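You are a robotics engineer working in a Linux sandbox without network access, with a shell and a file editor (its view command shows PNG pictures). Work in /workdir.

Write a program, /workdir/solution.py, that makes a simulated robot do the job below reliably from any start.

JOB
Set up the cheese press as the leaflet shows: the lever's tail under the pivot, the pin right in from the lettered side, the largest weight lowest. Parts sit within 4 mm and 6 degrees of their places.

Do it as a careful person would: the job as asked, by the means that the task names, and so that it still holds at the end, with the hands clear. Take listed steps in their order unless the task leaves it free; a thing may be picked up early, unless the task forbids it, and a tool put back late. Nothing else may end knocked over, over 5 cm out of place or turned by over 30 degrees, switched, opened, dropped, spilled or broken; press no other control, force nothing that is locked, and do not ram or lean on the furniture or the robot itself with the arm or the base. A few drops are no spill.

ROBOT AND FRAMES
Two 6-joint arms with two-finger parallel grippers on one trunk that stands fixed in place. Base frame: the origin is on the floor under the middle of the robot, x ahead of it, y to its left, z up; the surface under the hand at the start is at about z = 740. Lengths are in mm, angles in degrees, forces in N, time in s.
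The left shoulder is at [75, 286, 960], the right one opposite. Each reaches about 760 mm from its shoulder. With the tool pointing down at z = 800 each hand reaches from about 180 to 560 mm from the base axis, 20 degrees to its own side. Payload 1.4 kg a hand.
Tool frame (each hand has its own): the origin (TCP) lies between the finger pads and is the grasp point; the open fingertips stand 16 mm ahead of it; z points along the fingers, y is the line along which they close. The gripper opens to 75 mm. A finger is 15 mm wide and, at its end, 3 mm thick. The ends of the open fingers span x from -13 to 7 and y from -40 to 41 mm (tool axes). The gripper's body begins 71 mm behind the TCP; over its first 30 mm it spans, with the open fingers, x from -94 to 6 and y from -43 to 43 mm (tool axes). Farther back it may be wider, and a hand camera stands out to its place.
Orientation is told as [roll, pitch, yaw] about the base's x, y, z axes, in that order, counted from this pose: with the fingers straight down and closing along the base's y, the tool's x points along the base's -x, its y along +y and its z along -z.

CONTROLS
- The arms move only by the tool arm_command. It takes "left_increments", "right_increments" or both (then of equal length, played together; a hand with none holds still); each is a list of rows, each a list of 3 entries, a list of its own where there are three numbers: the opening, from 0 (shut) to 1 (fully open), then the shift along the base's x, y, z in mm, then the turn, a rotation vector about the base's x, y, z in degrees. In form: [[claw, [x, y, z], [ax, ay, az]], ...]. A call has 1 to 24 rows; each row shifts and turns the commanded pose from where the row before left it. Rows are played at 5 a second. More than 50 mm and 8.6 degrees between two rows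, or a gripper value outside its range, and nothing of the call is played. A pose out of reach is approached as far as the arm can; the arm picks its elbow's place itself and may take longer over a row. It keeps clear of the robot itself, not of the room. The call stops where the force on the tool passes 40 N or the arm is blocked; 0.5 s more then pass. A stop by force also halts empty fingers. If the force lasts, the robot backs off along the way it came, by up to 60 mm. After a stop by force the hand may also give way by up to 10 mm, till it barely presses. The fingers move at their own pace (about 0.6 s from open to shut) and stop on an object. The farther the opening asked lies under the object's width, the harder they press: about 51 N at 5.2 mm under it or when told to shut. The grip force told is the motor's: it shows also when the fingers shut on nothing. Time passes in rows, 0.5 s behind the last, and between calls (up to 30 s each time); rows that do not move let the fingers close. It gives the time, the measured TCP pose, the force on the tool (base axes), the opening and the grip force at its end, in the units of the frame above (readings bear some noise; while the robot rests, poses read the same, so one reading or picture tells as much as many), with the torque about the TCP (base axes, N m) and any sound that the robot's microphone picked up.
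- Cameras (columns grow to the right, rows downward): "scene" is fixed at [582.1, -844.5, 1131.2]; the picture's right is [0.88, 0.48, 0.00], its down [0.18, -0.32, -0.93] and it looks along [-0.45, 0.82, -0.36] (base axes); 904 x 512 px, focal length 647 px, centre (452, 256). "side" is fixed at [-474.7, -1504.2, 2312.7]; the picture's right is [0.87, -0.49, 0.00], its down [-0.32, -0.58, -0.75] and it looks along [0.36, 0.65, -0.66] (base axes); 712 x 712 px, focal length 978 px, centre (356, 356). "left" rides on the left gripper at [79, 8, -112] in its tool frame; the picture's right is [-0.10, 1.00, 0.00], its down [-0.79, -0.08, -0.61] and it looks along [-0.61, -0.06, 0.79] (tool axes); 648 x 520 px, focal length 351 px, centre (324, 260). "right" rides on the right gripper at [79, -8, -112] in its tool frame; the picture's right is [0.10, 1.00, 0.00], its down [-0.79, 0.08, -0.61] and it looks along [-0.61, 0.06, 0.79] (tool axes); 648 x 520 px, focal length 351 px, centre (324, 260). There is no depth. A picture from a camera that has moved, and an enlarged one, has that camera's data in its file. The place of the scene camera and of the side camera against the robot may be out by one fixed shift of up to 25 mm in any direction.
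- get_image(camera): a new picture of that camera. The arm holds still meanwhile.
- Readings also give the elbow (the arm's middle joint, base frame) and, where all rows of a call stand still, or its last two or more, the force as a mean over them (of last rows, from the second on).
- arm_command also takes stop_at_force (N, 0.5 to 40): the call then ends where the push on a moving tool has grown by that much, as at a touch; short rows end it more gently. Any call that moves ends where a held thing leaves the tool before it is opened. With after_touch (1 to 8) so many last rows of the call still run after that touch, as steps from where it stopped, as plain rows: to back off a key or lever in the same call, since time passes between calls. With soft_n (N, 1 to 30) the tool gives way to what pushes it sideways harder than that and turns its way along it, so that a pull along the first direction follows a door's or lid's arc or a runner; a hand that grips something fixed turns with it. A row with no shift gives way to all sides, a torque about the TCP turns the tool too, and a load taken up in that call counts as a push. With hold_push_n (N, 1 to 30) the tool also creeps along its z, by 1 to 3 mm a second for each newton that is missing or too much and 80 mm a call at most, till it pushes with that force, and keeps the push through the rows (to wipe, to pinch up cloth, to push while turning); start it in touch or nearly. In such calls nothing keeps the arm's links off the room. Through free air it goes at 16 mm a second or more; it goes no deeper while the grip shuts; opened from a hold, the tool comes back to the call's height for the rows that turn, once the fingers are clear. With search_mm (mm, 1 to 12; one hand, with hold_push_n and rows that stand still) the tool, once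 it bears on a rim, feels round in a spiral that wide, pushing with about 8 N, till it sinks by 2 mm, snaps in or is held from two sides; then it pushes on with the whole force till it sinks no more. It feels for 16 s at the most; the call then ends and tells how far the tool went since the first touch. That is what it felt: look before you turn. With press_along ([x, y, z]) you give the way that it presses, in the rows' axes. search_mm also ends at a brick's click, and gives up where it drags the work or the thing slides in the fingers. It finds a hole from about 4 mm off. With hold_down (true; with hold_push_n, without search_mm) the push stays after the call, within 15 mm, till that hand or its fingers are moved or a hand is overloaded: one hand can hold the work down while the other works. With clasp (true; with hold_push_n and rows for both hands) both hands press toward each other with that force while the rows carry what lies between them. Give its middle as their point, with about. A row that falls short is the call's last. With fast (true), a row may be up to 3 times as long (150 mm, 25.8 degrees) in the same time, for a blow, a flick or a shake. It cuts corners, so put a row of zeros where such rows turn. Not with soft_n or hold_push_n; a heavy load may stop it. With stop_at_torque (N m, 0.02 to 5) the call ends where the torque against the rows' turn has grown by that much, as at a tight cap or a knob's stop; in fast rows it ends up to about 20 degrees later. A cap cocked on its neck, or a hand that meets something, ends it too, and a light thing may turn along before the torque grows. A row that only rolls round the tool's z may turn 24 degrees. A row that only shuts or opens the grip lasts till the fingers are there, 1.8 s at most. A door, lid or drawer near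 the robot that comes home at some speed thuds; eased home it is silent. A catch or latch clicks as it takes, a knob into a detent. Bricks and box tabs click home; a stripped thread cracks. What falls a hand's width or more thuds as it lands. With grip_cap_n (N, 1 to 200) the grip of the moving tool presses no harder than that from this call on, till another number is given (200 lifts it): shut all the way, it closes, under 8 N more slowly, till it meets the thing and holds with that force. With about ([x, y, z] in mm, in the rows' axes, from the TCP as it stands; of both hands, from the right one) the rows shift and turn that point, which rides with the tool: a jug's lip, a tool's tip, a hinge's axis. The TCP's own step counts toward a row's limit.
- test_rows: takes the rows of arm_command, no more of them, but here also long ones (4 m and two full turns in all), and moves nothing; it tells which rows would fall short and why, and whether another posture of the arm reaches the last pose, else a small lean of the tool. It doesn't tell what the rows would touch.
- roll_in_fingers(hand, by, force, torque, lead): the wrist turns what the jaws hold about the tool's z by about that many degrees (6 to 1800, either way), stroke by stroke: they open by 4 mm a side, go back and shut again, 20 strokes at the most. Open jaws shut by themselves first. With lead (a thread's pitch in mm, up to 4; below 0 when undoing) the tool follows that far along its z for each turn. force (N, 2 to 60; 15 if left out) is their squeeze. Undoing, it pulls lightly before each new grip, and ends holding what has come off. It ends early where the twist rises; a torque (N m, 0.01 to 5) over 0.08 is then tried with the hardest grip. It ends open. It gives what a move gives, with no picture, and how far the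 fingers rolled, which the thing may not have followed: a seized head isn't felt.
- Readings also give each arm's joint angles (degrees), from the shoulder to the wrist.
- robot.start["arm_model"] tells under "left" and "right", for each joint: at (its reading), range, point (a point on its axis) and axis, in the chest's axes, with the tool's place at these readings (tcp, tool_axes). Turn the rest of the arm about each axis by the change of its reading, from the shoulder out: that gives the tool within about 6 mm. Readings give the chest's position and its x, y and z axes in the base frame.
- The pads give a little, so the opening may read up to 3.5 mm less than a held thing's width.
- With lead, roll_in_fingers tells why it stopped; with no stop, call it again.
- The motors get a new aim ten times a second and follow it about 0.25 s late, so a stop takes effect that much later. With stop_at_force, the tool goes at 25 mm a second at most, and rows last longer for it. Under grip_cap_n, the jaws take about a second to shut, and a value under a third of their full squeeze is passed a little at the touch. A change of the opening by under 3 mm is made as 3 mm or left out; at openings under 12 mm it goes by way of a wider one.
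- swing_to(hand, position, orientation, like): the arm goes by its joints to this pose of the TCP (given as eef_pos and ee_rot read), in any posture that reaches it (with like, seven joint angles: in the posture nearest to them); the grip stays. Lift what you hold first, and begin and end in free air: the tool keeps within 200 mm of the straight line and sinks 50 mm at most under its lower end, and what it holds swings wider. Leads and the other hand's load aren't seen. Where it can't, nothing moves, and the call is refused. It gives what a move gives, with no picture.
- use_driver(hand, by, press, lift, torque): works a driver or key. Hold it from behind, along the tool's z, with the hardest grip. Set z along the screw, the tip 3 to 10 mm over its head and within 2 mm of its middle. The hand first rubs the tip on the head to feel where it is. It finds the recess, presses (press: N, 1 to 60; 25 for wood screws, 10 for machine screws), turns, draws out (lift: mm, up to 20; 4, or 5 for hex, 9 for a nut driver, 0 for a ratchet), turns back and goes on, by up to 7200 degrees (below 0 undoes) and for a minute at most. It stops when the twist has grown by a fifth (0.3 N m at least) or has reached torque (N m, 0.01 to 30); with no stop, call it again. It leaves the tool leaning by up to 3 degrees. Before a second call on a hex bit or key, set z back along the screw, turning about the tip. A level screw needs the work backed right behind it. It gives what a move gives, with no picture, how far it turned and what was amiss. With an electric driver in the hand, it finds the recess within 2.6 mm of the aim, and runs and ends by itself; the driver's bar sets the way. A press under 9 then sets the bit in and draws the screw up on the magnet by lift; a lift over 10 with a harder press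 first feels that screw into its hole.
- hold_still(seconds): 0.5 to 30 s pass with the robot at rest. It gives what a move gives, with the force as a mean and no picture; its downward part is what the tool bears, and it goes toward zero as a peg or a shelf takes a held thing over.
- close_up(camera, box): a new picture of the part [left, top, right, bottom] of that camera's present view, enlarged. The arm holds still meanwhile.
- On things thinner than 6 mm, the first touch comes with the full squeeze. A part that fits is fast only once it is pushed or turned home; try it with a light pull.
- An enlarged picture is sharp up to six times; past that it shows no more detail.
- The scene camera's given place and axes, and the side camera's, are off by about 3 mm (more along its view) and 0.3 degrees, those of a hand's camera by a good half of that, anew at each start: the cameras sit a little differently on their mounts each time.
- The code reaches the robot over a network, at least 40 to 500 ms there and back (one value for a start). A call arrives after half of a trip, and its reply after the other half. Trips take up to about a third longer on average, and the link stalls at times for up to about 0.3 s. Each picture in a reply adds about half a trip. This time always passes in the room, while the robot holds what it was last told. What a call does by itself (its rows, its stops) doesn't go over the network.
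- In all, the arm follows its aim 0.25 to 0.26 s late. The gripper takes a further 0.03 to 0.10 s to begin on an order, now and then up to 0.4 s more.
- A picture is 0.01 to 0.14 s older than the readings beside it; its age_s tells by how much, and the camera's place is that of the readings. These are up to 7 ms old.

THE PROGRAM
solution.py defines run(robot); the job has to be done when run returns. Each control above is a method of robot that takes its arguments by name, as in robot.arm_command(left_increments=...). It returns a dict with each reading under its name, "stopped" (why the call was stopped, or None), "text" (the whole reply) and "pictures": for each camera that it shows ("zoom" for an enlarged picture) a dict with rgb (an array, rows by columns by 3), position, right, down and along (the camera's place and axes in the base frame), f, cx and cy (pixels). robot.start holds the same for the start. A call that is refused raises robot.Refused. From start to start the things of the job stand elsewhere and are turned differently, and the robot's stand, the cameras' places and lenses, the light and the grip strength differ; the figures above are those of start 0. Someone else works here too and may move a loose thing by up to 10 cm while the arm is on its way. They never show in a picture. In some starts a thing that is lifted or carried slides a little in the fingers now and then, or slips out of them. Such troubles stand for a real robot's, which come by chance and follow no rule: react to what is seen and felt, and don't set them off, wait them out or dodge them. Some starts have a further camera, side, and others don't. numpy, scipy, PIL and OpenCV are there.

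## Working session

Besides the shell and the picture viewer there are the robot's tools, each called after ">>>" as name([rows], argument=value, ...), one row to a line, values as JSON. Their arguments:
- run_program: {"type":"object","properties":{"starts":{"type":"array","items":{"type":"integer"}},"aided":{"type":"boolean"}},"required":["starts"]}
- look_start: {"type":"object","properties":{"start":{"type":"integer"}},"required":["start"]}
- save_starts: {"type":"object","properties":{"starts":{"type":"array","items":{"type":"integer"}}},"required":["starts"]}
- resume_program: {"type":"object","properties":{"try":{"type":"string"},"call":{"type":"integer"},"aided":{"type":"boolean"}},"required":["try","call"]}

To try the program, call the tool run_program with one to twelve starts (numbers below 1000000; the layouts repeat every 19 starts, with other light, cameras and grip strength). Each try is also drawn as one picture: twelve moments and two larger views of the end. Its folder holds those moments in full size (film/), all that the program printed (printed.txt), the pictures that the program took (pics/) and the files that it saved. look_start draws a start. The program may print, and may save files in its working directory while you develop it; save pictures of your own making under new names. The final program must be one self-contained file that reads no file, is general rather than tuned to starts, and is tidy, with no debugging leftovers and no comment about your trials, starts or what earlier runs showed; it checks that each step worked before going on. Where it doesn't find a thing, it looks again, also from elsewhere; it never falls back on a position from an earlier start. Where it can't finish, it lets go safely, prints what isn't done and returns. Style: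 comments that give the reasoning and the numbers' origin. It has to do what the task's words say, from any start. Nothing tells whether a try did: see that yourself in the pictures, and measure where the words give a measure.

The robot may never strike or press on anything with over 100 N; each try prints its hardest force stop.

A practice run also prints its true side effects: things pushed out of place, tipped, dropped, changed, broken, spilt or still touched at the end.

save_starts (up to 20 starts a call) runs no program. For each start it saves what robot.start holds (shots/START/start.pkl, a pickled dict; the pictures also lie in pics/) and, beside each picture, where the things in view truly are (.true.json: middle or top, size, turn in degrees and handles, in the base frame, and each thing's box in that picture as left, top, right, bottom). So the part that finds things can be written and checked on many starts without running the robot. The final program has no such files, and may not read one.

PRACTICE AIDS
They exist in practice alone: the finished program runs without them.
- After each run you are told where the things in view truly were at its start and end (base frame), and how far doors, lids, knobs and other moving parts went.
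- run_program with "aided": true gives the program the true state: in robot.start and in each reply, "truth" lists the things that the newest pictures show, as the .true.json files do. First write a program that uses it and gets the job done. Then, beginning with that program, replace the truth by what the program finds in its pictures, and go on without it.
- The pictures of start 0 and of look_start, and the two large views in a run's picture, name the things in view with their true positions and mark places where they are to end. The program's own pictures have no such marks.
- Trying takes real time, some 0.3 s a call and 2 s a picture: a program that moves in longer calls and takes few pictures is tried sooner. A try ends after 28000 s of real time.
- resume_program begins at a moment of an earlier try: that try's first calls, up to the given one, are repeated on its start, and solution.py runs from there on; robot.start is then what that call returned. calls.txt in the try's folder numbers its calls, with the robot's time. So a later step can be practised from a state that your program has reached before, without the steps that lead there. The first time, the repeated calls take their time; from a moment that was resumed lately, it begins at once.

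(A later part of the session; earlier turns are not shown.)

```bash
cd /workdir/dev; for f in ed.py sm.py lg.py dv.py hooks.py t68.py t69.py t67.py; do echo "#### $f"; cat $f; done; cat ../src/c_chain.py | head -80
```

```text
#### ed.py
def sub(f,a,b,n=1):
    f='/workdir/src/'+f if not f.startswith('/') else f
    s=open(f).read(); assert s.count(a)>=1,(f,a); assert n==0 or s.count(a)==n,(f,a,s.count(a)); open(f,'w').write(s.replace(a,b))
def cut(f,a,b,new):
    f='/workdir/src/'+f if not f.startswith('/') else f
    s=open(f).read(); i=s.index(a); j=s.index(b,i+1) if b else len(s); open(f,'w').write(s[:i]+new+s[j:])
#### sm.py
import sys,re,glob
for d in sorted(glob.glob(f'/workdir/runs/{sys.argv[1]}*')):
    if len(sys.argv)>2 and d.split('start')[-1] not in sys.argv[2:]: continue
    out=[]; l=''; last=''; rep=0
    for l in open(d+'/log.txt'):
        c=l.split()[2] if len(l.split())>2 else ''
        if '== bring' in l or '== push' in l: out.append('\n  '+c+' '+('*' if 'push' in l else '')+l.split('==')[1].split()[1][:5]+' ')
        elif ' step ' in l: out.append(l.split(' step ')[1][0])
        elif 'PLAN' in l and ' down ' in l: out.append('v')
        elif 'HOME' in l: out.append(' H'+re.sub(r' +',' ',l[l.find('true')+4:l.find('est-true')].strip()).replace('[ ','['))
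        elif 'FAIL in' in l and any('FAIL in '+k in l for k in ('take','bring','locate','back_off','push_on')):
            m=l.split('FAIL in')[1].strip()[:60]
            if m!=last: out.append('\n  ! '+c+' '+m)
            last=m
        elif 'CRASH' in l and 'PRINT' not in l: out.append('\n   CRASH')
    s=re.sub(r'(.)\1{3,}',lambda m:f'{m.group(1)}{len(m.group(0))}' if m.group(1) in 'fTb' else m.group(0),''.join(out))
    print(d.split('/')[-1],s,'\n  ',l.strip()[:40])
#### lg.py
"""lg.py RUN_startN c0 c1 [all]: compact log"""
import sys,re
prev=''
for l in open(f'/workdir/runs/{sys.argv[1]}/log.txt'):
    w=l.split()
    if len(w)<4 or not re.fullmatch(r'c\d+',w[2]): continue
    if not int(sys.argv[2])<=int(w[2][1:])<=int(sys.argv[3]): continue
    if len(sys.argv)<5 and ('look#' in l or 'zoom#' in l or 'PRINT' in l): continue
    s=' '.join(w[3:]).replace('[ ','[').replace(' ]',']').replace('est-true','e').replace('step ','').replace('. ',' ').replace('.]',']')
    s=re.sub(r' was \[[^]]*\]','',s)
    if s!=prev and 'FAIL in' not in s or 'FAIL in take' in s and s!=prev and '== take' not in prev: print(w[2],s[:165])
    prev=s
#### dv.py
from core import *
import pickle,time,sys
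from mont import mont
NAMES={'cheese press base':'base','whey pan':'pan','draining plate':'plate','cheese mold':'mold','curd follower':'follower','forked plunger':'plunger','press lever':'lever','plunger pin':'pin','large iron weight':'large weight','medium iron weight':'medium weight','small iron weight':'small weight','cheese press leaflet':'leaflet'}
def truths(truth):
    P={}
    for t in truth:
        n=NAMES.get(t['name'])
        if t['name'].endswith('parts board'): n='right board' if t['size'][2]>20 else 'left board'
        if n=='pin': P[n]=frame(t['centre'],[0,0,t['yaw']+90])@frame([-12,0,0])
        elif n=='leaflet': P[n]=frame(t['centre'],[0,0,t['yaw']+90])@frame([-96.5,0,-t['size'][2]/2])
        elif n: P[n]=frame(t['centre'],[0,0,t['yaw']])@frame([{'base':-50,'lever':-49}.get(n,0),0,-t['size'][2]/2])
    return P
def overlay(w,view,rgb,scale=1,names=None,fits=None):
    w=w.copy(); w.assume(view.posture)
    im=cv2.resize(rgb,None,fx=scale,fy=scale,interpolation=cv2.INTER_CUBIC); cam=inv(w.pose(view.camera))
    for n in names or w.things():
        pose=fits[n].pose if fits and n in fits else cam@w.pose(n)
        o=Outline(view,solids_shape(n,view),pose,w.solids(view,n))
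        for u in (view.project(o.points)+.5)*scale-.5: cv2.circle(im,(int(u[0]*16),int(u[1]*16)),10,(255,0,0),-1,cv2.LINE_AA,4)
    return im
def load(path):
    L=pickle.load(open(path,'rb')); st=L[0][1]; w=World(st); V=[]; P=truths(st['truth'])
    for e in L:
        if e[0]=='pic':
            v=View(e[1],e[3],w.posture_of(e[4])); v.rgb=e[3]['rgb']; V.append(v)
    for e in L:
        if e[0]=='pic': P.update(truths(e[5]['truth']))
    S={}
    for c in ('right','left','scene'):
        S[c]=View(c,st['pictures'][c],w.posture_of(st)); S[c].rgb=st['pictures'][c]['rgb']
    return w,V,S,P
def records(run):
    out=[]
    with open(f'/workdir/runs/{run}/rec.pkl','rb') as f:
        while True:
            try: out.append(pickle.load(f))
            except (EOFError,pickle.UnpicklingError): return out
def at_look(R,n):
    """world as it was before look n, the view, and the truth"""
    w=World(R[0][1]); st=next(r for r in R if r[0]=='state' and r[1]==n); vars(w).update(copy.deepcopy(st[2]))
    r=next(r for r in R if r[0]=='pic' and r[1]==n); p=dict(r[3]); p['rgb']=cv2.imdecode(p['rgb'],-1)
    v=View(r[2]['camera'],p,w.posture); v.rgb=p['rgb']
    return w,v,r[4]
#### hooks.py
# ---- development hooks (not part of the final program)
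import pickle as _pk, time as _tm, sys as _sy
_sy.path.insert(0, '/workdir/dev')
from truthlib import truths as _truths
np.set_printoptions(suppress=True, precision=1, linewidth=200)
_LIMIT, _SECONDS = 260, 5000
_LOG = open('log.txt', 'w'); _REC = open('rec.pkl', 'wb'); _T0 = _tm.time(); _S = {'t': 0, 'n': 0, 'truth': {}, 'pic': None, 'calls': 0}
def _log(*a): print('%4.0f %5.1f c%d' % (_tm.time() - _T0, _S['t'], _S['calls']), *a, file=_LOG, flush=True)
def _rec(*a): _pk.dump(a, _REC); _REC.flush()
class _Robot:
    def __init__(s, r, start=None): s.r = r; s.start = start or r.start; s.Refused = r.Refused; _rec('start', {k: v for k, v in s.start.items()})
    def __getattr__(s, k):
        def call(**kw):
            rep = getattr(s.r, k)(**kw); _S['t'] = rep.get('t', _S['t']); _S['calls'] += 1
            if 'truth' in rep: _S['truth'].update(_truths(rep['truth']))
            if rep.get('pictures'):
                p = dict(list(rep['pictures'].values())[0]); p['rgb'] = cv2.imencode('.png', p['rgb'])[1]; _S['n'] += 1
                _rec('pic', _S['n'], kw, p, dict(_S['truth']))
            else:
                _rec('call', k, kw, {a: b for a, b in rep.items() if a not in ('pictures', 'truth')})
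                if rep['stopped'] or any('out of reach' in a for a in rep): _log('STOP', rep['stopped'], [(a, rep[a]) for a in rep if 'reach' in a or 'eef_pos' in a or 'wrist_force' in a])
            _S['rep'] = rep if not rep.get('pictures') else _S.get('rep')
            return rep
        return call
def _state(w): return {k: getattr(w, k) for k in ('mean', 'parent', 'slot', 'cov', 'posture')}
def _wrap(cls, name, before=None, after=None):
    f = getattr(cls, name)
    def g(s, *a, **k):
        x = before(s, *a, **k) if before else None
        try: r = f(s, *a, **k)
        except Failure as e: _log('FAIL in', name, e); raise
        if after: after(s, r, x, *a, **k)
        return r
    setattr(cls, name, g)
def _short(n): return n.split()[0][:5] + ('B' if 'board' in n else '')
def _fits(r): return ' '.join(f"{_short(n)}:{f.quality:.2f}{'' if f.taken else '!'}" for n, f in r.items())
_wrap(Job, 'look', lambda s, *a: _rec('state', _S['n'] + 1, _state(s.world), a), lambda s, r, x, *a: _log('look#%d' % _S['n'], s.hand[0], _fits(r)))
_wrap(Job, 'zoom', lambda s, *a: _rec('state', _S['n'] + 1, _state(s.world), a), lambda s, r, x, *a: _log('zoom#%d' % _S['n'], a[0][0], _fits(r)))
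_wrap(Job, 'glance', None, lambda s, r, x, n: _log('   glanced', _vs(s, n)))
_wrap(Job, 'seen', None, lambda s, r, x, fits, n, *a: None if n in fits and fits[n].taken else _log('   wide', n, '%.1f' % np.sqrt(a[0][0, 0] if a else 36), r))
def _vs(s, name):
    T = _S['truth']
    if name not in T or 'base' not in T or 'base' not in s.world.mean: return ''
    t, e = (inv(T['base']) @ T[name])[:3, 3] - [0, 0, .5], s.world.relative(name, 'base')[0][:3, 3]
    return 'true %s est-true %s' % (t, e - t)
def _after_step(s, r, x, name, stop, **k):
    _S['steps'] = _S.get('steps', 0) + 1
    if _S['steps'] > _LIMIT or _tm.time() - _T0 > _SECONDS: raise SystemError('dev limit')
    _log('   step', 'b' if 'least' in k else 'T' if stop.tight else 'f', 'was', x[:3], 'miss', s.miss(name, stop), 'ex %.1f' % s.excess(name, stop), 'lead', s.lead, _vs(s, name), 'F', _S['rep'].get(s.hand + '_wrist_force'))
_wrap(Job, 'step', lambda s, name, stop, **k: s.miss(name, stop), _after_step)
_wrap(Arm, 'grip', None, lambda s, r, x, o: _log(' grip', o, '->', r))
_wrap(Planner, 'choose', None, lambda s, p, x, n, *a, **k: _log('PLAN', n, p.hand, 'cost %.1f' % p.cost, 'home' if p.home else 'down %s' % p.pose[:3, 3], 'pad', apply(p.grip.pose, PAD), 'lean %.0f' % np.degrees(np.arcsin(-p.grip.pose[2, 0]))))
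_wrap(Planner, 'way', None, None)
_wrap(World, 'find', None, lambda s, r, x, n, *a, **k: _log('find', n, r, (s.pose(n)[:3, 3], 'tilt %.0f' % tilt_of(s.pose(n))) if r else '', _S['truth'][n][:3, 3] if n in _S['truth'] else ''))
_wrap(Job, 'take', lambda s, n, **k: _log('== take', n), None)
_wrap(Job, 'locate', lambda s, n, **k: _log('== locate', n), None)
_wrap(Job, 'back_off', None, None)
_wrap(Job, 'push_on', lambda s, n: _log('== push', n, s.station(n)), lambda s, r, x, n: _log('   LEFT', n, _vs(s, n)))
_wrap(Job, 'retreat', lambda s, n, r, *a: _log('   retreat', *a), None)
_wrap(Job, 'undone', None, lambda s, r, x: [_log('FINAL', n, _vs(s, n)) for n in s.done] + [_log('UNDONE', r)])
_wrap(Job, 'bring', lambda s, n, **k: _log('== bring', n), lambda s, r, x, n, **k: _log('   LEFT', n, _vs(s, n)))
_wrap(Job, 'accept', lambda s, n: _log('   HOME', n, _vs(s, n), 'turn', rotvec(s.world.relative(n, 'base')[0])), None)
_run = run
def run(robot):
    try: _run(_Robot(robot))
    except Exception:
        import traceback; _log('CRASH', traceback.format_exc()); print('CRASH')
    finally: _log('END')

def _restore(robot):
    """dev only: rebuild the Job from an earlier try's record (dev/res.txt lists: run call)"""
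    def records(run):
        out = []
        with open(f'/workdir/runs/{run}/rec.pkl', 'rb') as f:
            while True:
                try: out.append(_pk.load(f))
                except (EOFError, _pk.UnpicklingError): return out
    best = None
    for line in open('/workdir/dev/res.txt'):
        run, call = line.split()[:2]; call = int(call); R = records(run); start = R[0][1]
        n = start.get('_calls', 0); state = rep = None; T = {}; pics = start.get('_pics', 0)
        for r in R:
            if r[0] in ('call', 'pic'):
                if n == call: break
                n += 1
                if r[0] == 'call': rep = r[3]
                else: T = r[4]; pics = r[1]
            if r[0] == 'state': state = r[2]
        if state is None: state = next(r[2] for r in R if r[0] == 'state')
        rests = start.get('_rests') or {k: next(r[2] for r in R if r[0] == 'state')['mean'][k] for k in RESTS}
        d = abs(rep['t'] - robot.start.get('t', rep['t'])) + sum(norm(np.subtract(rep[k], robot.start[k])) for k in ('left_eef_pos', 'right_eef_pos'))
        if best is None or d < best[0]: best = d, run, call, start, state, rep, T, pics, rests, line.split()[2:]
    d, run, call, start, state, rep, T, pics, rests, words = best
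    now = robot.start; start = dict(start, _calls=call, _pics=pics, _rests=rests); _S.update(calls=call, n=pics, truth=dict(T), rep=rep)
    job = Job(_Robot(robot, start)); w = job.world; job.planner.fixtures += [(RESTS[k], p) for k, p in rests.items()]; vars(w).update(copy.deepcopy(state)); w.assume(w.posture_of(now))
    job.done = list(ORDER[:[n.split()[0] for n in ORDER].index(words[0])])
    for name in job.done: w.attach(name, SUPPORTS[name])
    job.hand = max(HANDS, key=lambda h: norm(w.pose(h)[:3, 3] - job.lookout(h, *job.PARKING)[:3, 3])); job.parked = HANDS.keys() - {job.hand}
    for h in HANDS: job.arms[h].opening = now[h + '_opening']
    _log('RESUMED', run, call, 'mismatch %.1f' % d, job.hand, job.done)
    return job
def run(robot):
    try:
        if 'arm_model' in robot.start and robot.start['t'] < 1: _run(_Robot(robot))
        else: _go(_restore(robot))
    except Exception:
        import traceback; _log('CRASH', traceback.format_exc()); print('CRASH')
    finally: _log('END')
def _go(job): job.work(); job.withdraw(); print(job.undone())
_fault = fault
def fault(world, name):
    r = _fault(world, name)
    if 0.8 < r < 8:
        stop = route_home(world, name)[-1]; pose = inv(stop.pose @ frame((stop.slack @ abs(stop.out) - 1.3) * stop.out)) @ world.pose(name)
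        _log('   fault', name, '%.2f' % r, apply(pose, stop.point) - stop.point, rotvec(pose))
    return r
_print = print
def print(*a, **k):
    if k: return _print(*a, **k)
    _log('PRINT', *a)
    if str(a[0]).startswith(('Not done', 'The cheese', 'CRASH', '[')): _print(*a)
#### t68.py
"""t68.py part RUN... : end costs of every grip for putting the part home"""
from dv import *
np.set_printoptions(suppress=True,precision=1,linewidth=200)
def world_before(run,name):
    R=records(run); S=[r for r in R if r[0]=='state']; prev=ORDER[ORDER.index(name)-1]
    st=[r for r in S if r[2]['parent'].get(prev)==SUPPORTS[prev] and r[2]['parent'].get(name) is None]
    w=World(R[0][1]); vars(w).update(copy.deepcopy(st[0][2])); p=Planner(w); p.fixtures+=[(s,S[0][2]['mean'][n]) for n,s in RESTS.items()]
    return w,p
if __name__=='__main__':
  name=sys.argv[1].replace('_',' ')
  for run in sys.argv[2:]:
    w,p=world_before(run,name); turns,extras=liberties(name); grips=[g for g in GRIPS[name] if g.firm]
    routes=thinned(np.array([s.pose for s in route_home(w,name)]),4)@turns[:,None]
    print(run,w.pose('base')[:2,3],round(yaw_of(w.pose('base'))))
    for hand in HANDS:
        c=(p.handling(hand,name,routes,grips,opening_to_leave)+extras[:,None]).min(0); out=[]
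        for i in np.argsort(c+[g.cost for g in grips])[:14]:
            g=grips[i]; cam=apply(g.pose,w.mean[hand+' camera'][:3,3]); pad=apply(g.pose,PAD)
            if np.isfinite(c[i]): out.append('%s%.0f/%.0f:%.1f+%.1f'%('+' if g.pose[0,0]>0 else '-',pad[0],np.degrees(np.arcsin(-g.pose[2,0])),c[i],g.cost))
        print('  ',hand[0],' '.join(out))
#### t69.py
"""pin model variants against the truth"""
from dv import *
import core
np.set_printoptions(suppress=True,precision=2,linewidth=200)
def pin(rings_w):
    a = np.radians(np.arange(0, 360, 60))
    R=lambda x,r: np.c_[np.full(6, x), r * np.cos(a), r * np.sin(a)]
    s = Shape().hull(np.vstack([R(x,r) for x,r,_ in rings_w]))
    for x,r,wt in rings_w:
        if wt: s.path(R(x,r),wt,closed=True)
    for p, q in zip(R(-17.2,10.4),R(-.8,10.4)): s.path([p, q])
    s.skin = np.vstack([s.skin] + [R(0,10.3) + x * X for x in (-15, -12, -9, -6, -3)])
    s.paint = s.skin[-30:]
    s.tube(0, 3.4, 0, 37, ALONG_X).tube(0, 1.4, 37, 42, ALONG_X).ring(1.4, 42, 1.5, ALONG_X)
    return s.side(3.4, 0, 3.4, 37, ALONG_X).side(3.4, 37, 1.4, 42, ALONG_X)
V={'old':pin([(-18,9.6,1),(0,9.6,1),(-17.2,10.4,0),(-.8,10.4,0)]),
   'sharp':pin([(-18,10.4,1),(0,10.4,1)]),
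   'outer':pin([(-18,9.6,0),(0,9.6,0),(-17.3,10.4,1),(-.7,10.4,1)]),
   'mid':pin([(-17.7,10.2,1),(-.3,10.2,1)]),
   'both':pin([(-18,9.6,.4),(0,9.6,.4),(-17.2,10.4,1),(-.8,10.4,1)])}
for run in sys.argv[1:]:
    R=records(run); S=[r for r in R if r[0]=='state' and r[2]['parent'].get('pin') in HANDS and len(r[3])==3 and r[3][0] in HANDS]
    E={k:[] for k in V}
    for st in S[::max(1,len(S)//5)]:
        SHAPES['pin']=V['old']; w,v,T=at_look(R,st[1])
        t=inv(T['base'])@T['pin']
        if norm(t[:3,3]-[0,-40,150])>45: continue
        w.study(v)
        for k in V:
            SHAPES['pin']=V[k]; u=w.copy(); p=u.relative('pin','base')[0]; p[:3,3]=t[:3,3]+[-.5,0,0]; u.set('pin',p,spread(1.5,2),'base'); f=u.fit(v,'pin')
            if f.quality>.3: E[k].append(np.r_[(inv(u.relative('base',v.camera)[0])@f.pose)[:3,3]-t[:3,3],f.quality])
    print(run,len(E['old']),' | '.join('%s %s'%(k,np.mean(E[k],0)) for k in V if E[k]),flush=True)
#### t67.py
import sys,re,glob,numpy as np,collections
np.set_printoptions(suppress=True,precision=1)
D=collections.defaultdict(list)
for d in sorted(sum([glob.glob(f'/workdir/runs/{r}*') for r in sys.argv[1:]],[])):
    for l in open(d+'/log.txt'):
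        for key in ('HOME','FINAL'):
            if key in l and 'est-true' in l:
                n=l.split(key)[1].split()[0]; t=[float(x) for x in l.split('true [')[1].split(']')[0].split()]; e=[float(x) for x in l.split('est-true [')[1].split(']')[0].split()]
                if max(map(abs,e))<9: D[key,n].append(t+e)
for k,v in sorted(D.items()): v=np.array(v); print(k,len(v),'true',v[:,:3].mean(0),v[:,:3].std(0),'err',v[:,3:].mean(0),v[:,3:].std(0))
# -------------------------------------------------------------------------------------- kinematics

class Chain:
    """One arm: a turning base, three parallel joints, and a wrist that swings and rolls."""
    USED = [0, 1, 3, 4, 5, 6]   # the third entry of the readings is no joint

    def __init__(self, model, chest):
        self.points = apply(chest, model['point'])[self.USED]
        self.axes = unit(np.array(model['axis'])[self.USED] @ chest[:3, :3].T)
        self.zero = np.array(model['at'])[self.USED]
        self.low, self.high = np.array(model['range'])[self.USED].T
        self.home = chest @ frame(model['tcp'], np.transpose(model['tool_axes']))
        # The last two axes meet in the wrist point.
        self.wrist = self.points[5] + self.axes[5] * ((self.points[4] - self.points[5]) @ self.axes[5])

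    def links(self, joints):
        """How each link has moved from the model's posture: (..., 6, 4, 4)."""
        turns = np.asarray(joints) - self.zero
        poses = [np.eye(4)]
        for j in range(6):
            poses.append(poses[-1] @ hinge(self.points[j], self.axes[j], turns[..., j]))
        return np.stack(poses[1:], -3)

    def tool(self, joints):
        return self.links(joints)[..., 5, :, :] @ self.home

    def lines(self, joints):
        """A point on each joint's axis, and its direction."""
        links = self.links(joints)
        points, axes = (np.einsum('...jab,jb->...ja', links[..., :3, :3], v) for v in (self.points, self.axes))
        return points + links[..., :3, 3], axes

    def solve(self, poses):
        """Joint angles (elbow up) for tool poses, and how many mm of reach are to spare."""
        p, a = self.points, self.axes
        change = poses @ inv(self.home)
        wrist = apply(change, self.wrist)
        ahead = np.cross(a[1], Z)
        aside = np.clip((self.wrist - p[0]) @ a[1] / norm((wrist - p[0])[..., :2]), -1, 1)
        base = angle_about(a[0], ahead, wrist - p[0]) - np.degrees(np.arcsin(aside)) * a[0][2]
        change = hinge(p[0], a[0], -base) @ change
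        last = change[..., :3, :3] @ a[5]
        swing = np.degrees(np.arcsin(np.clip(last @ a[1], -1, 1)) - np.arcsin(a[5] @ a[1]))
        swing = swing * np.sign(np.cross(a[4], a[5]) @ a[1])
        swung = hinge(p[4], a[4], swing)
        pitch = angle_about(a[1], swung[..., :3, :3] @ a[5], last)
        pitched = hinge(p[3], a[1], pitch)
        rest = inv(pitched @ swung) @ change
        roll = angle_about(a[5], a[4], rest[..., :3, :3] @ a[4])
        span = apply(change, self.wrist) - apply(pitched, self.wrist) + p[3] - p[1]
        upper, fore = p[2] - p[1], p[3] - p[2]
        cosine = (norm(span) ** 2 - upper @ upper - fore @ fore) / (2 * norm(upper) * norm(fore))
        elbow = np.degrees(np.arccos(np.clip(cosine, -1, 1))) - angle_about(a[1], upper, fore)
        shoulder = angle_about(a[1], apply(hinge(p[2], a[1], elbow), p[3]) - p[1], span)
        joints = self.zero + np.stack([base, shoulder, elbow, pitch - shoulder - elbow, swing, roll], -1)
        middle = (self.low + self.high) / 2
        return wrap(joints - middle) + middle, norm(upper) + norm(fore) - norm(span)

    def freedom(self, joints):
        """Degrees to the nearest joint limit."""
        return np.minimum(joints - self.low, self.high - joints).min(-1)

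    def balls(self, joints):
        """Upper arm, forearm and wrist motors as balls (..., n, 4); sizes as seen in the pictures."""
        links = self.links(joints)
        p = [apply(links[..., j, :, :], self.points[j]) for j in range(6)]
        wrist = apply(links[..., 4, :, :], self.wrist)
        centres = [p[1] + (p[2] - p[1]) * t for t in (0.4, 0.6, 0.8, 1)]
        centres += [p[2] + (p[3] - p[2]) * t for t in (0.2, 0.4, 0.6, 0.8, 1)]
        centres += [(p[3] + p[4]) / 2, p[4] + (p[4] - wrist) * 0.5, wrist]
        centres = np.stack(centres, -2)
        radii = np.array([35, 35, 40, 55, 45, 32, 32, 35, 45, 40, 42, 35.0])
        return np.concatenate([centres, np.broadcast_to(radii[:, None], centres.shape[:-1] + (1,))], -1)
```

```bash
cd /workdir; cat src/a_geometry.py; ls runs | tail -30; du -sh runs; df -h . | tail -1
```

```text
"""Set up the lever cheese press in the order of its leaflet.

Every thing has a solid model.  One Kalman filter holds the poses of the things and the errors of
both arms, and corrects them from the edges in each picture.  Grips and ways are searched with the
arm's kinematics and the same models.  Lengths are in mm, angles in degrees; a pose is a 4 x 4 matrix.
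"""
import copy
from collections import namedtuple
from contextlib import suppress
from functools import cached_property, lru_cache, partial

import cv2
import numpy as np
from scipy.linalg import block_diag
from scipy.spatial import ConvexHull
from scipy.spatial.transform import Rotation

X, Y, Z = np.eye(3)
ORIGIN = np.zeros(3)
HANDS = {'left': 1, 'right': -1}    # with the sign of their side's y
TABLE = 740.0                       # height of the table top, from the task
DOWN = np.diag([-1.0, 1.0, -1.0])   # tool axes at roll = pitch = yaw = 0, from the task


class Failure(Exception):
    """A step did not work."""


# ---------------------------------------------------------------------------------------- geometry

def rot(vector):
    return Rotation.from_rotvec(vector, degrees=True).as_matrix()


def rotvec(pose):
    return Rotation.from_matrix(pose[..., :3, :3]).as_rotvec(degrees=True)


def frame(place=(0, 0, 0), turn=(0, 0, 0)):
    """Pose from a place and a rotation vector (or a matrix that is nearly a rotation)."""
    pose, turn = np.eye(4), np.asarray(turn, float)
    pose[:3, :3] = Rotation.from_matrix(turn).as_matrix() if turn.ndim == 2 else rot(turn)
    pose[:3, 3] = place
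    return pose


def hinge(point, axis, angles):
    """Poses that turn about a line by each of the angles."""
    k = np.cross(np.eye(3), axis)
    a = np.radians(np.asarray(angles, float))[..., None, None]
    poses = np.zeros(a.shape[:-2] + (4, 4))
    poses[..., :3, :3] = np.eye(3) + np.sin(a) * k + (1 - np.cos(a)) * (k @ k)
    poses[..., :3, 3] = point - poses[..., :3, :3] @ point
    poses[..., 3, 3] = 1
    return poses


def spin(angles):
    return hinge(np.zeros(3), Z, angles)


def inv(pose):
    return np.linalg.inv(pose)


def apply(pose, points):
    points = np.asarray(points, float)
    offset = pose[..., :3, 3] if points.ndim == 1 else pose[..., None, :3, 3]
    return points @ np.swapaxes(pose[..., :3, :3], -1, -2) + offset


def norm(vectors):
    return np.linalg.norm(vectors, axis=-1)


def unit(vectors):
    vectors = np.asarray(vectors, float)
    return vectors / np.maximum(norm(vectors), 1e-12)[..., None]


def wrap(angles):
    return (angles + 180) % 360 - 180


def angle_about(axis, u, v):
    """Turn about the axis that brings u towards v."""
    sine = np.cross(u, v) @ axis
    return np.degrees(np.arctan2(sine, (u * v).sum(-1) - (u @ axis) * (v @ axis)))


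def yaw_of(pose):
    return np.degrees(np.arctan2(pose[1, 0], pose[0, 0]))


def tilt_of(pose):
    return np.degrees(np.arccos(np.clip(pose[2, 2], -1, 1)))


def least_turn(u, v):
    """The smallest rotation that brings direction u onto direction v."""
    axis = unit(np.cross(u, v))
    return rot(axis * angle_about(axis, np.asarray(u, float), np.asarray(v, float)))


def nudged(pose, change):
    """The pose shifted and turned about its own origin, both in its parent's axes."""
    return frame(pose[:3, 3] + change[:3], rot(change[3:]) @ pose[:3, :3])


def difference(a, b):
    """The change that nudges pose a into pose b."""
    return np.r_[b[:3, 3] - a[:3, 3], rotvec(b @ inv(a))]


def between(a, b, share):
    return nudged(a, share * difference(a, b))


def raised(pose, height):
    return frame(Z * height) @ pose


def twist_map(point, axes):
    """Maps a small shift and turn about a point, in these axes, to a twist about the origin."""
    turn = np.radians(axes)
    return np.block([[axes, np.cross(point, turn.T).T], [np.zeros((3, 3)), turn]])


def spaced(low, high, step):
    return np.linspace(low, high, int(np.ceil(abs(high - low) / step)) + 1)


def circle(radius, z, step):
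    a = spaced(0, 2 * np.pi, step / max(radius, step))[:-1]
    return np.c_[radius * np.cos(a), radius * np.sin(a), np.full(len(a), z)]


UPRIGHT, ALONG_X, ALONG_Y = frame(), frame(turn=90 * Y), frame(turn=-90 * X)


class Shape:
    """Solid pieces (they hide and collide), points on their skin, and the edges that show.

    An edge has a weight: 1 for a rim or an outline, less for a crease or a foot in its own shadow.
    """
    FINE = 0.4      # edge points lie this far apart: about a pixel of a hand camera at the fingers
    COARSE = 5.0    # skin points lie this far apart

    def __init__(self):
        self.hulls, self.tubes, self.sides = [], [], []
        self.skin = np.zeros((0, 3))
        self.edges = np.zeros((0, 7))   # point, tangent, weight

    @cached_property
    def middle(self):
        return (self.skin.min(0) + self.skin.max(0)) / 2

    @cached_property
    def radius(self):
        return norm(self.skin - self.middle).max()

    @cached_property
    def paint(self):
        """Points that have the thing's colour; its foot is lost in what it stands on."""
        return self.skin[self.skin[:, 2] > 2]

    def hull(self, corners):
        self.hulls.append(np.unique(ConvexHull(corners).equations.round(4), axis=0))
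        self.skin = np.vstack([self.skin, corners])
        return self

    def box(self, low, high, step=COARSE):
        self.hulls.append(np.c_[np.vstack([-np.eye(3), np.eye(3)]), np.r_[low, np.negative(high)]])
        grid = np.stack(np.meshgrid(*(spaced(a, b, step) for a, b in zip(low, high))), -1).reshape(-1, 3)
        self.skin = np.vstack([self.skin, grid[((grid == low) | (grid == high)).any(1)]])
        return self

    def tube(self, inner, outer, z0, z1, at=UPRIGHT):
        self.tubes.append((inv(at), inner, outer, z0, z1))
        rings = [circle(r, z, self.COARSE) for r in spaced(inner, outer, 2 * self.COARSE) for z in (z0, z1)]
        rings += [circle(outer, z, self.COARSE) for z in spaced(z0, z1, 2 * self.COARSE)[1:-1]]
        self.skin = np.vstack([self.skin, apply(at, np.vstack(rings))])
        return self

    def path(self, corners, weight=1.0, closed=False):
        corners = np.array(corners, float)
        for a, b in list(zip(corners, np.roll(corners, -1, 0)))[:None if closed else -1]:
            self.edges = np.vstack([self.edges, self.line(a, b, weight)])
        return self

    def ring(self, radius, z, weight=1.0, at=UPRIGHT):
        points = circle(radius, z, self.FINE)
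        tangents = unit(np.cross(Z, points)) @ at[:3, :3].T
        self.edges = np.vstack([self.edges, np.c_[apply(at, points), tangents, np.full(len(points), weight)]])
        return self

    def side(self, r0, z0, r1, z1, at=UPRIGHT):
        """The outline of a cylinder or cone, which depends on the eye."""
        self.sides.append((at, r0, z0, r1, z1))
        return self

    def drum(self, inner, outer, z0, z1, foot=0.3, at=UPRIGHT):
        self.tube(inner, outer, z0, z1, at).side(outer, z0, outer, z1, at).ring(outer, z1, 1.0, at)
        return self.ring(outer, z0, foot, at) if foot else self

    def line(self, a, b, weight):
        share = spaced(0, 1, self.FINE / norm(b - a))[1:-1, None]
        return np.c_[a + share * (b - a), np.tile(np.r_[unit(b - a), weight], (len(share), 1))]

    def edges_from(self, eye):
        edges = [self.edges]
        for at, r0, z0, r1, z1 in self.sides:
            x, y, z = apply(inv(at), eye)
            cosine = (r0 + (r1 - r0) * (z - z0) / (z1 - z0)) / max(np.hypot(x, y), 1e-6)
            if abs(cosine) < 1:
                for a in np.arctan2(y, x) + np.arccos(cosine) * np.array([1, -1]):
                    out = np.array([np.cos(a), np.sin(a), 0])
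                    edges.append(self.line(apply(at, r0 * out + z0 * Z), apply(at, r1 * out + z1 * Z), 1.0))
        return np.vstack(edges)

    def hides(self, points, eye, grow=-0.3):
        """Which lines of sight pass through the solid; shrunk a little, it leaves its own edges free."""
        rays, hidden = eye - points, np.zeros(len(points), bool)
        for planes in self.hulls:
            slope = rays @ planes[:, :3].T + 1e-9
            cut = (grow - points @ planes[:, :3].T - planes[:, 3]) / slope
            enter, leave = np.where(slope < 0, cut, 0).max(1), np.where(slope > 0, cut, 1).min(1)
            hidden |= enter.clip(0) < leave.clip(None, 1)
        for into, inner, outer, z0, z1 in self.tubes:
            p, v = apply(into, points), rays @ into[:3, :3].T + 1e-9
            cuts = (np.array([[z0 - grow], [z1 + grow]]) - p[:, 2]) / v[:, 2]
            enter, leave = cuts.min(0).clip(0), cuts.max(0).clip(None, 1)
            p, v = p[:, :2], v[:, :2]
            nearest = np.clip(-(p * v).sum(1) / (v * v).sum(1), enter, np.maximum(enter, leave))
            radii = norm(p + np.array([nearest, enter, leave])[..., None] * v)
            hidden |= (enter < leave) & (radii[0] < outer + grow) & (radii.max(0) > inner - grow * (inner > 0))
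        return hidden

    def distance(self, points):
        """Distance of points from the solid, negative inside (exact for boxes and tubes)."""
        gaps = [points @ planes[:, :3].T + planes[:, 3] for planes in self.hulls]
        for into, inner, outer, z0, z1 in self.tubes:
            p = apply(into, points)
            r = np.hypot(p[:, 0], p[:, 1])
            radial = np.maximum(inner - r, r - outer) if inner else r - outer
            gaps.append(np.c_[radial, np.maximum(z0 - p[:, 2], p[:, 2] - z1)])
        return np.min([norm(g.clip(0)) + g.max(1).clip(None, 0) for g in gaps], 0)


class Balls:
    """A solid made of balls (x, y, z, radius), for the parts of the robot."""

    def __init__(self, balls):
        self.centres, self.radii = balls[:, :3], balls[:, 3]
        self.middle = self.centres.mean(0)
        self.radius = (norm(self.centres - self.middle) + self.radii).max()

    def hides(self, points, eye, grow):
        rays, offsets = (points - eye)[:, None], self.centres - eye
        share = ((rays * offsets).sum(-1) / (rays * rays).sum(-1)).clip(0, 1)
        return (norm(share[..., None] * rays - offsets) < self.radii + grow).any(1)

    def distance(self, points):
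        return (norm(points[:, None] - self.centres) - self.radii).min(1)


015_start4
015_start5
015_start7
015_start9
016_start4
016_start7
016_start9
017_start4
017_start5
017_start7
017_start9
018_start9
019_start9
020_start9
021_start0
021_start10
021_start11
021_start2
021_start3
021_start5
021_start6
021_start8
022_start0
022_start10
022_start11
022_start12
022_start2
022_start3
022_start5
022_start8
12G	runs
/dev/vda        252G   15G   67G  18% /
```

```bash
cd /workdir/dev; export OMP_NUM_THREADS=1; python3 sm.py 022 3 5 8 11 12; python3 t68.py lever 022_start12 022_start3 022_start5 022_start8 022_start11 022_start0;  python3 t68.py pin 022_start12 022_start3 022_start5 022_start8 022_start11 022_start0
```

```text
022_start11 
  c35 pan f4TT H[-0. -0.3 22. ]
  c70 plate f6TTT H[0.9 -2.3 26. ]
  c106 mold fffTTT H[0.9 -1.3 31. ]
  c140 follo f4T4 H[-0.1 -1.3 76. ]
  c177 plung f4T5 H[-0.1 -1.3 88. ]v
  c225 lever vfT
  c256 lever f8TTTffT4f4T H[1. 0.1 137. ]v
  c345 pin vfT
  c373 pin f4T5 H[0.8 -18.3 150. ]
  c424 large fffT6 H[172.1 0.7 161. ]
  c474 mediu fffT5 H[171.1 0.8 174. ]
  c519 small fffTTT H[171.1 1.8 188. ] 
   2383 1075.9 c550 END
022_start12 
  c34 pan f4TT H[-0.1 -1.4 22. ]
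  c69 plate f7T4 H[0.9 -0.4 26. ]
  c117 mold f4TTT H[-0.1 -0.4 31. ]
  c149 follo f8T4 H[-1.1 -0.3 76. ]
  c194 plung f5T6 H[0. 1.6 88. ]v
  c253 lever vfT
  c285 lever f6TTffT5f6T5f5T
  c407 *lever bbf5T4
  c454 *lever bf5TTT H[5.1 -0.1 137. ]
  c503 pin f20T8
  ! c602 back_off the pin is not where it was left
  ! c626 locate the pin is nowhere to be seen 
   3325 1595.3 c823 END
022_start3 
  c35 pan f4TT H[1.8 -0.2 22. ]
  c65 plate f4TT H[0.9 -1.3 26. ]
  c98 mold f5T4 H[2.8 -0.1 31. ]
  ! c131 take the follower is not where it was
  c146 follo fffT4 H[0.8 0.7 76. ]
  c181 plung f7T5 H[0.6 2.7 88. ]v
  c238 lever vfT
  c264 lever fffTTTffT4bbbf5T4ffT H[1.9 1.1 137. ]
  c370 pin f8T5 H[2.1 -15.2 150. ]
  c428 *lever bbf5T
  c468 *lever bbf5TTT
  c512 *lever bbf5T
  c552 *lever bfTTT H[1.8 2.1 137. ]
  c584 large fffT9 H[171.3 1.6 161. ]
  c644 mediu fffT6 H[171.6 -1.4 174. ]
  c691 *lever bbbf5TT H[0.8 1.1 137. ]
  c741 small f4T6 H[172.5 1.8 188. ] 
   3378 1287.5 c786 END
022_start5 
  c36 pan f4TT H[1. -0.9 22. ]
  c68 plate f6TT H[0. -0.9 26. ]
  c104 mold f7T5 H[1. 0.1 31. ]
  c149 follo f4T4 H[0. -0.9 76. ]
  c187 plung f6T4 H[-0. 0.1 88. ]
  c238 lever fffTTbbbf5TTTffT4ffT H[3. -2. 137.]
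  c340 pin f8T7 H[2.1 -15.8 150. ]
  c406 *lever bbfTTT
  c440 *lever bbfTTT H[1. -2. 137.]
  c479 large f5T7 H[171. 0.1 161. ]
  ! c538 back_off the right arm stopped short (stopped in row 13 (rig
  c552 mediu f4T7 H[172. 0.1 174. ]
  c611 small fffTTT H[171. -0.9 188. ] 
   3012 1164.4 c643 END
022_start8 
  c34 pan f5TT H[1. -1. 22.]
  c72 plate fffTTT H[-0. -1. 26.]
  c106 mold fffT8 H[2. -2. 31.]
  c147 follo fffT4 H[-0. -1. 76.]
  c179 plung fffT4 H[-0. -1. 88.]
  c222 lever f4TTTfffT4ffT H[1. 0. 137.]v
  c299 pin vfT
  c325 pin fffT5 H[-0. -18. 150.]
  c372 large fffT6 H[171. -0. 161.]
  c419 mediu fffT5 H[171. -1. 174.]
  c464 small fffT4 H[171. -1. 188.] 
   2263 900.3 c498 END
022_start12 [525.6  99.3] -87
   l 
   r +70/55:0.9+2.1 +55/55:1.3+1.9 +85/55:0.7+2.6 +40/55:1.8+2.1 +100/55:0.5+3.5 +85/48:2.9+2.2 +115/55:0.4+4.8 +70/48:3.7+1.6 +100/48:2.3+3.1 +115/48:1.9+4.4 -115/-25:5.3+3.3
022_start3 [440.2 -66.5] -5
   l 
   r -55/30:0.1+0.6 -40/30:0.1+0.7 -70/30:0.6+0.7 -40/22:1.5+0.5 -85/30:2.1+1.3 -100/37:1.2+2.5 -55/22:3.8+0.3 -70/37:3.7+1.0 -115/43:0.8+4.1 -85/37:3.5+1.6 -115/37:1.4+3.8
022_start5 [393.3  38.7] 0
   l -40/30:0.2+0.7 -55/30:0.4+0.6 -40/22:0.8+0.5 -70/30:0.6+0.7 -55/22:2.0+0.3 -85/30:1.2+1.3 -100/37:1.1+2.5 -115/37:0.9+3.8 -70/37:3.7+1.0 -100/30:2.6+2.2 -70/22:4.4+0.5 -85/37:3.5+1.6 -115/43:1.1+4.1
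   r -40/30:0.8+0.7 -55/30:2.2+0.6 -70/37:3.9+1.0 -115/43:2.1+4.1 -85/37:4.8+1.6 -100/37:4.2+2.5
022_start8 [381.7  -0.4] -90
   l -40/22:0.0+0.5 -55/30:0.0+0.6 -70/30:0.0+0.7 -40/30:0.0+0.7 -55/22:0.6+0.3 -85/30:0.1+1.3 -70/22:2.0+0.5 -100/30:0.9+2.2 -100/37:1.2+2.5 -115/37:0.0+3.8 -70/37:3.7+1.0 -85/37:3.6+1.6 -115/43:1.2+4.1 -115/30:2.6+3.5
   r +55/12:0.0+0.1 +70/12:0.0+0.3 +40/12:0.0+0.3 +55/22:0.0+0.3 +70/22:0.0+0.5 +40/22:0.0+0.5 +55/30:0.0+0.6 +40/30:0.0+0.7 +70/30:0.0+0.7 +70/-0:0.6+0.2 +85/12:0.0+0.8 +55/37:0.0+0.9 +85/22:0.0+1.0 +40/37:0.0+1.0
022_start11 [432.8 -94.9] -178
   l +55/37:2.5+0.9 +70/37:2.5+1.0 +55/43:2.5+1.2 +70/43:2.4+1.3 +40/43:2.5+1.3 +55/48:2.4+1.4 +40/37:2.9+1.0 +70/48:2.3+1.6 +85/37:2.5+1.6 +40/48:2.4+1.6 +55/55:2.2+1.9 +85/30:2.9+1.3 +70/55:2.2+2.1 +70/30:3.5+0.7
   r +55/12:0.0+0.1 +55/-0:0.2+0.0 +70/-0:0.0+0.2 +40/12:0.0+0.3 +70/12:0.0+0.3 +55/22:0.0+0.3 +70/22:0.0+0.5 +40/22:0.0+0.5 +55/30:0.0+0.6 +85/-0:0.0+0.7 +40/-0:0.6+0.2 +70/30:0.0+0.7 +40/30:0.0+0.7 +85/12:0.0+0.8
022_start0 [327.2   9.7] -87
   l -55/30:0.1+0.6 -40/30:0.0+0.7 -40/22:0.3+0.5 -55/22:0.6+0.3 -70/30:0.3+0.7 -70/22:0.8+0.5 -85/30:0.5+1.3 -85/22:1.4+1.0 -100/30:0.7+2.2 -40/12:2.8+0.3 -100/37:1.2+2.5 -115/37:0.5+3.8 -115/30:0.9+3.5 -70/37:3.7+1.0
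   r +55/12:0.0+0.1 +55/-0:0.1+0.0 +70/-0:0.0+0.2 +40/12:0.0+0.3 +70/12:0.0+0.3 +55/22:0.0+0.3 +40/-0:0.3+0.2 +40/22:0.0+0.5 +70/22:0.0+0.5 +55/30:0.0+0.6 +85/-0:0.0+0.7 +70/30:0.0+0.7 +40/30:0.0+0.7 +85/12:0.0+0.8
022_start12 [526.   98.9] -87
   l --13/30:0.2+0.6 --13/37:0.0+0.9 --15/30:0.1+0.9 --11/37:0.3+0.9 --11/43:0.0+1.2 --15/22:0.5+0.6 --15/37:0.0+1.2 --17/22:0.2+1.0 --13/43:0.0+1.2 --17/30:0.1+1.3 --11/48:0.0+1.4 --15/43:0.0+1.5 --13/48:0.0+1.5 --17/37:0.0+1.6
   r --11/48:0.2+1.4 --13/48:0.1+1.5 --15/48:0.1+1.8 --11/37:1.1+0.9 --11/55:0.1+1.9 --13/37:1.0+0.9 --13/55:0.1+2.0 --11/43:1.0+1.2 --15/37:1.0+1.2 --17/48:0.1+2.2 --13/43:1.0+1.2 --15/55:0.1+2.2 --13/22:2.1+0.4 --15/43:1.0+1.5
022_start3 [440.2 -66.4] -6
   l +-15/22:3.8+0.6 +-17/22:3.8+1.0 +-17/30:3.6+1.3 +-15/30:4.5+0.9 +-11/12:5.3+0.1 +-13/22:5.3+0.4 +-13/12:5.5+0.2 +-15/37:5.0+1.2 +-15/12:5.8+0.4 +-17/37:4.9+1.6 +-17/12:6.1+0.8
   r --15/30:0.0+0.9 --13/37:0.0+0.9 --17/22:0.0+1.0 --15/37:0.0+1.2 --13/43:0.0+1.2 +-11/-25:0.9+0.4 +-13/-25:0.8+0.5 --17/30:0.0+1.3 +-15/-25:0.7+0.7 --15/43:0.0+1.5 --13/48:0.0+1.5 --11/43:0.4+1.2 --11/48:0.1+1.4 --17/37:0.0+1.6
022_start5 [393.1  38.8] 0
   l +-17/22:0.5+1.0 +-15/12:1.2+0.4 +-11/-0:1.6+0.0 +-13/-0:1.8+0.1 +-17/12:1.2+0.8 +-15/22:1.5+0.6 +-15/-0:1.9+0.3 +-13/12:2.1+0.2 +-17/-0:2.1+0.7 +-11/12:3.0+0.1 +-11/-15:3.1+0.1 +-13/-15:3.1+0.2 +-13/22:3.1+0.4 +-15/-15:3.1+0.5
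   r --15/30:0.0+0.9 --13/37:0.0+0.9 --13/30:0.3+0.6 --17/22:0.0+1.0 --11/37:0.3+0.9 --11/43:0.0+1.2 --15/37:0.0+1.2 --15/22:0.6+0.6 --13/43:0.0+1.2 --17/30:0.0+1.3 --11/48:0.0+1.4 --15/43:0.0+1.5 --13/48:0.0+1.5 --17/37:0.0+1.6
022_start8 [381.7  -0.4] -90
   l --15/30:0.0+0.9 --13/37:0.0+0.9 --17/22:0.0+1.0 --15/37:0.0+1.2 --13/43:0.0+1.2 --17/30:0.0+1.3 --11/43:0.2+1.2 --13/30:0.7+0.6 --15/43:0.0+1.5 --17/37:0.0+1.6 --11/37:0.8+0.9 --15/22:1.1+0.6 --17/43:0.0+1.9 --13/22:2.2+0.4
   r --13/30:0.2+0.6 --15/30:0.0+0.9 --13/37:0.0+0.9 --17/22:0.0+1.0 --11/37:0.3+0.9 --15/22:0.5+0.6 --11/43:0.0+1.2 --15/37:0.0+1.2 --13/43:0.0+1.2 --17/30:0.0+1.3 --15/43:0.0+1.5 --17/37:0.0+1.6 --17/43:0.0+1.9 --11/30:1.4+0.6
022_start11 [434.  -94.9] -178
   l --11/37:0.8+0.9 --13/37:0.8+0.9 --11/43:0.7+1.2 --13/43:0.7+1.2 --15/37:0.8+1.2 --11/48:0.6+1.4 --13/48:0.5+1.5 --15/43:0.6+1.5 --13/30:1.6+0.6 --15/48:0.5+1.8 --11/55:0.4+1.9 --17/37:0.8+1.6 --13/55:0.4+2.0 --15/22:1.8+0.6
   r +-15/12:0.0+0.4 +-17/12:0.0+0.8 +-13/-0:1.0+0.1 +-11/-0:1.3+0.0 +-15/-0:1.0+0.3 +-13/12:1.2+0.2 +-17/22:0.6+1.0 +-17/-0:1.0+0.7 +-13/-15:2.0+0.2 +-15/22:1.7+0.6 +-11/-15:2.2+0.1 +-15/-15:2.0+0.5 +-17/-15:2.0+0.9 +-11/12:3.3+0.1
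022_start0 [327.7   9.3] -88
   l --15/30:0.0+0.9 --13/37:0.0+0.9 --17/22:0.0+1.0 --15/37:0.0+1.2 --13/30:0.6+0.6 --13/43:0.0+1.2 --17/30:0.0+1.3 --11/43:0.3+1.2 --15/43:0.0+1.5 --17/37:0.0+1.6 --15/22:1.2+0.6 --11/37:0.9+0.9 --17/43:0.0+1.9 --17/12:1.5+0.8
   r --13/30:0.2+0.6 --15/30:0.0+0.9 --13/37:0.0+0.9 --17/22:0.0+1.0 --11/37:0.3+0.9 --11/43:0.0+1.2 --15/22:0.5+0.6 --15/37:0.0+1.2 --13/43:0.0+1.2 --17/30:0.0+1.3 --15/43:0.0+1.5 --17/37:0.0+1.6 --11/30:1.2+0.6 --17/43:0.0+1.9
```

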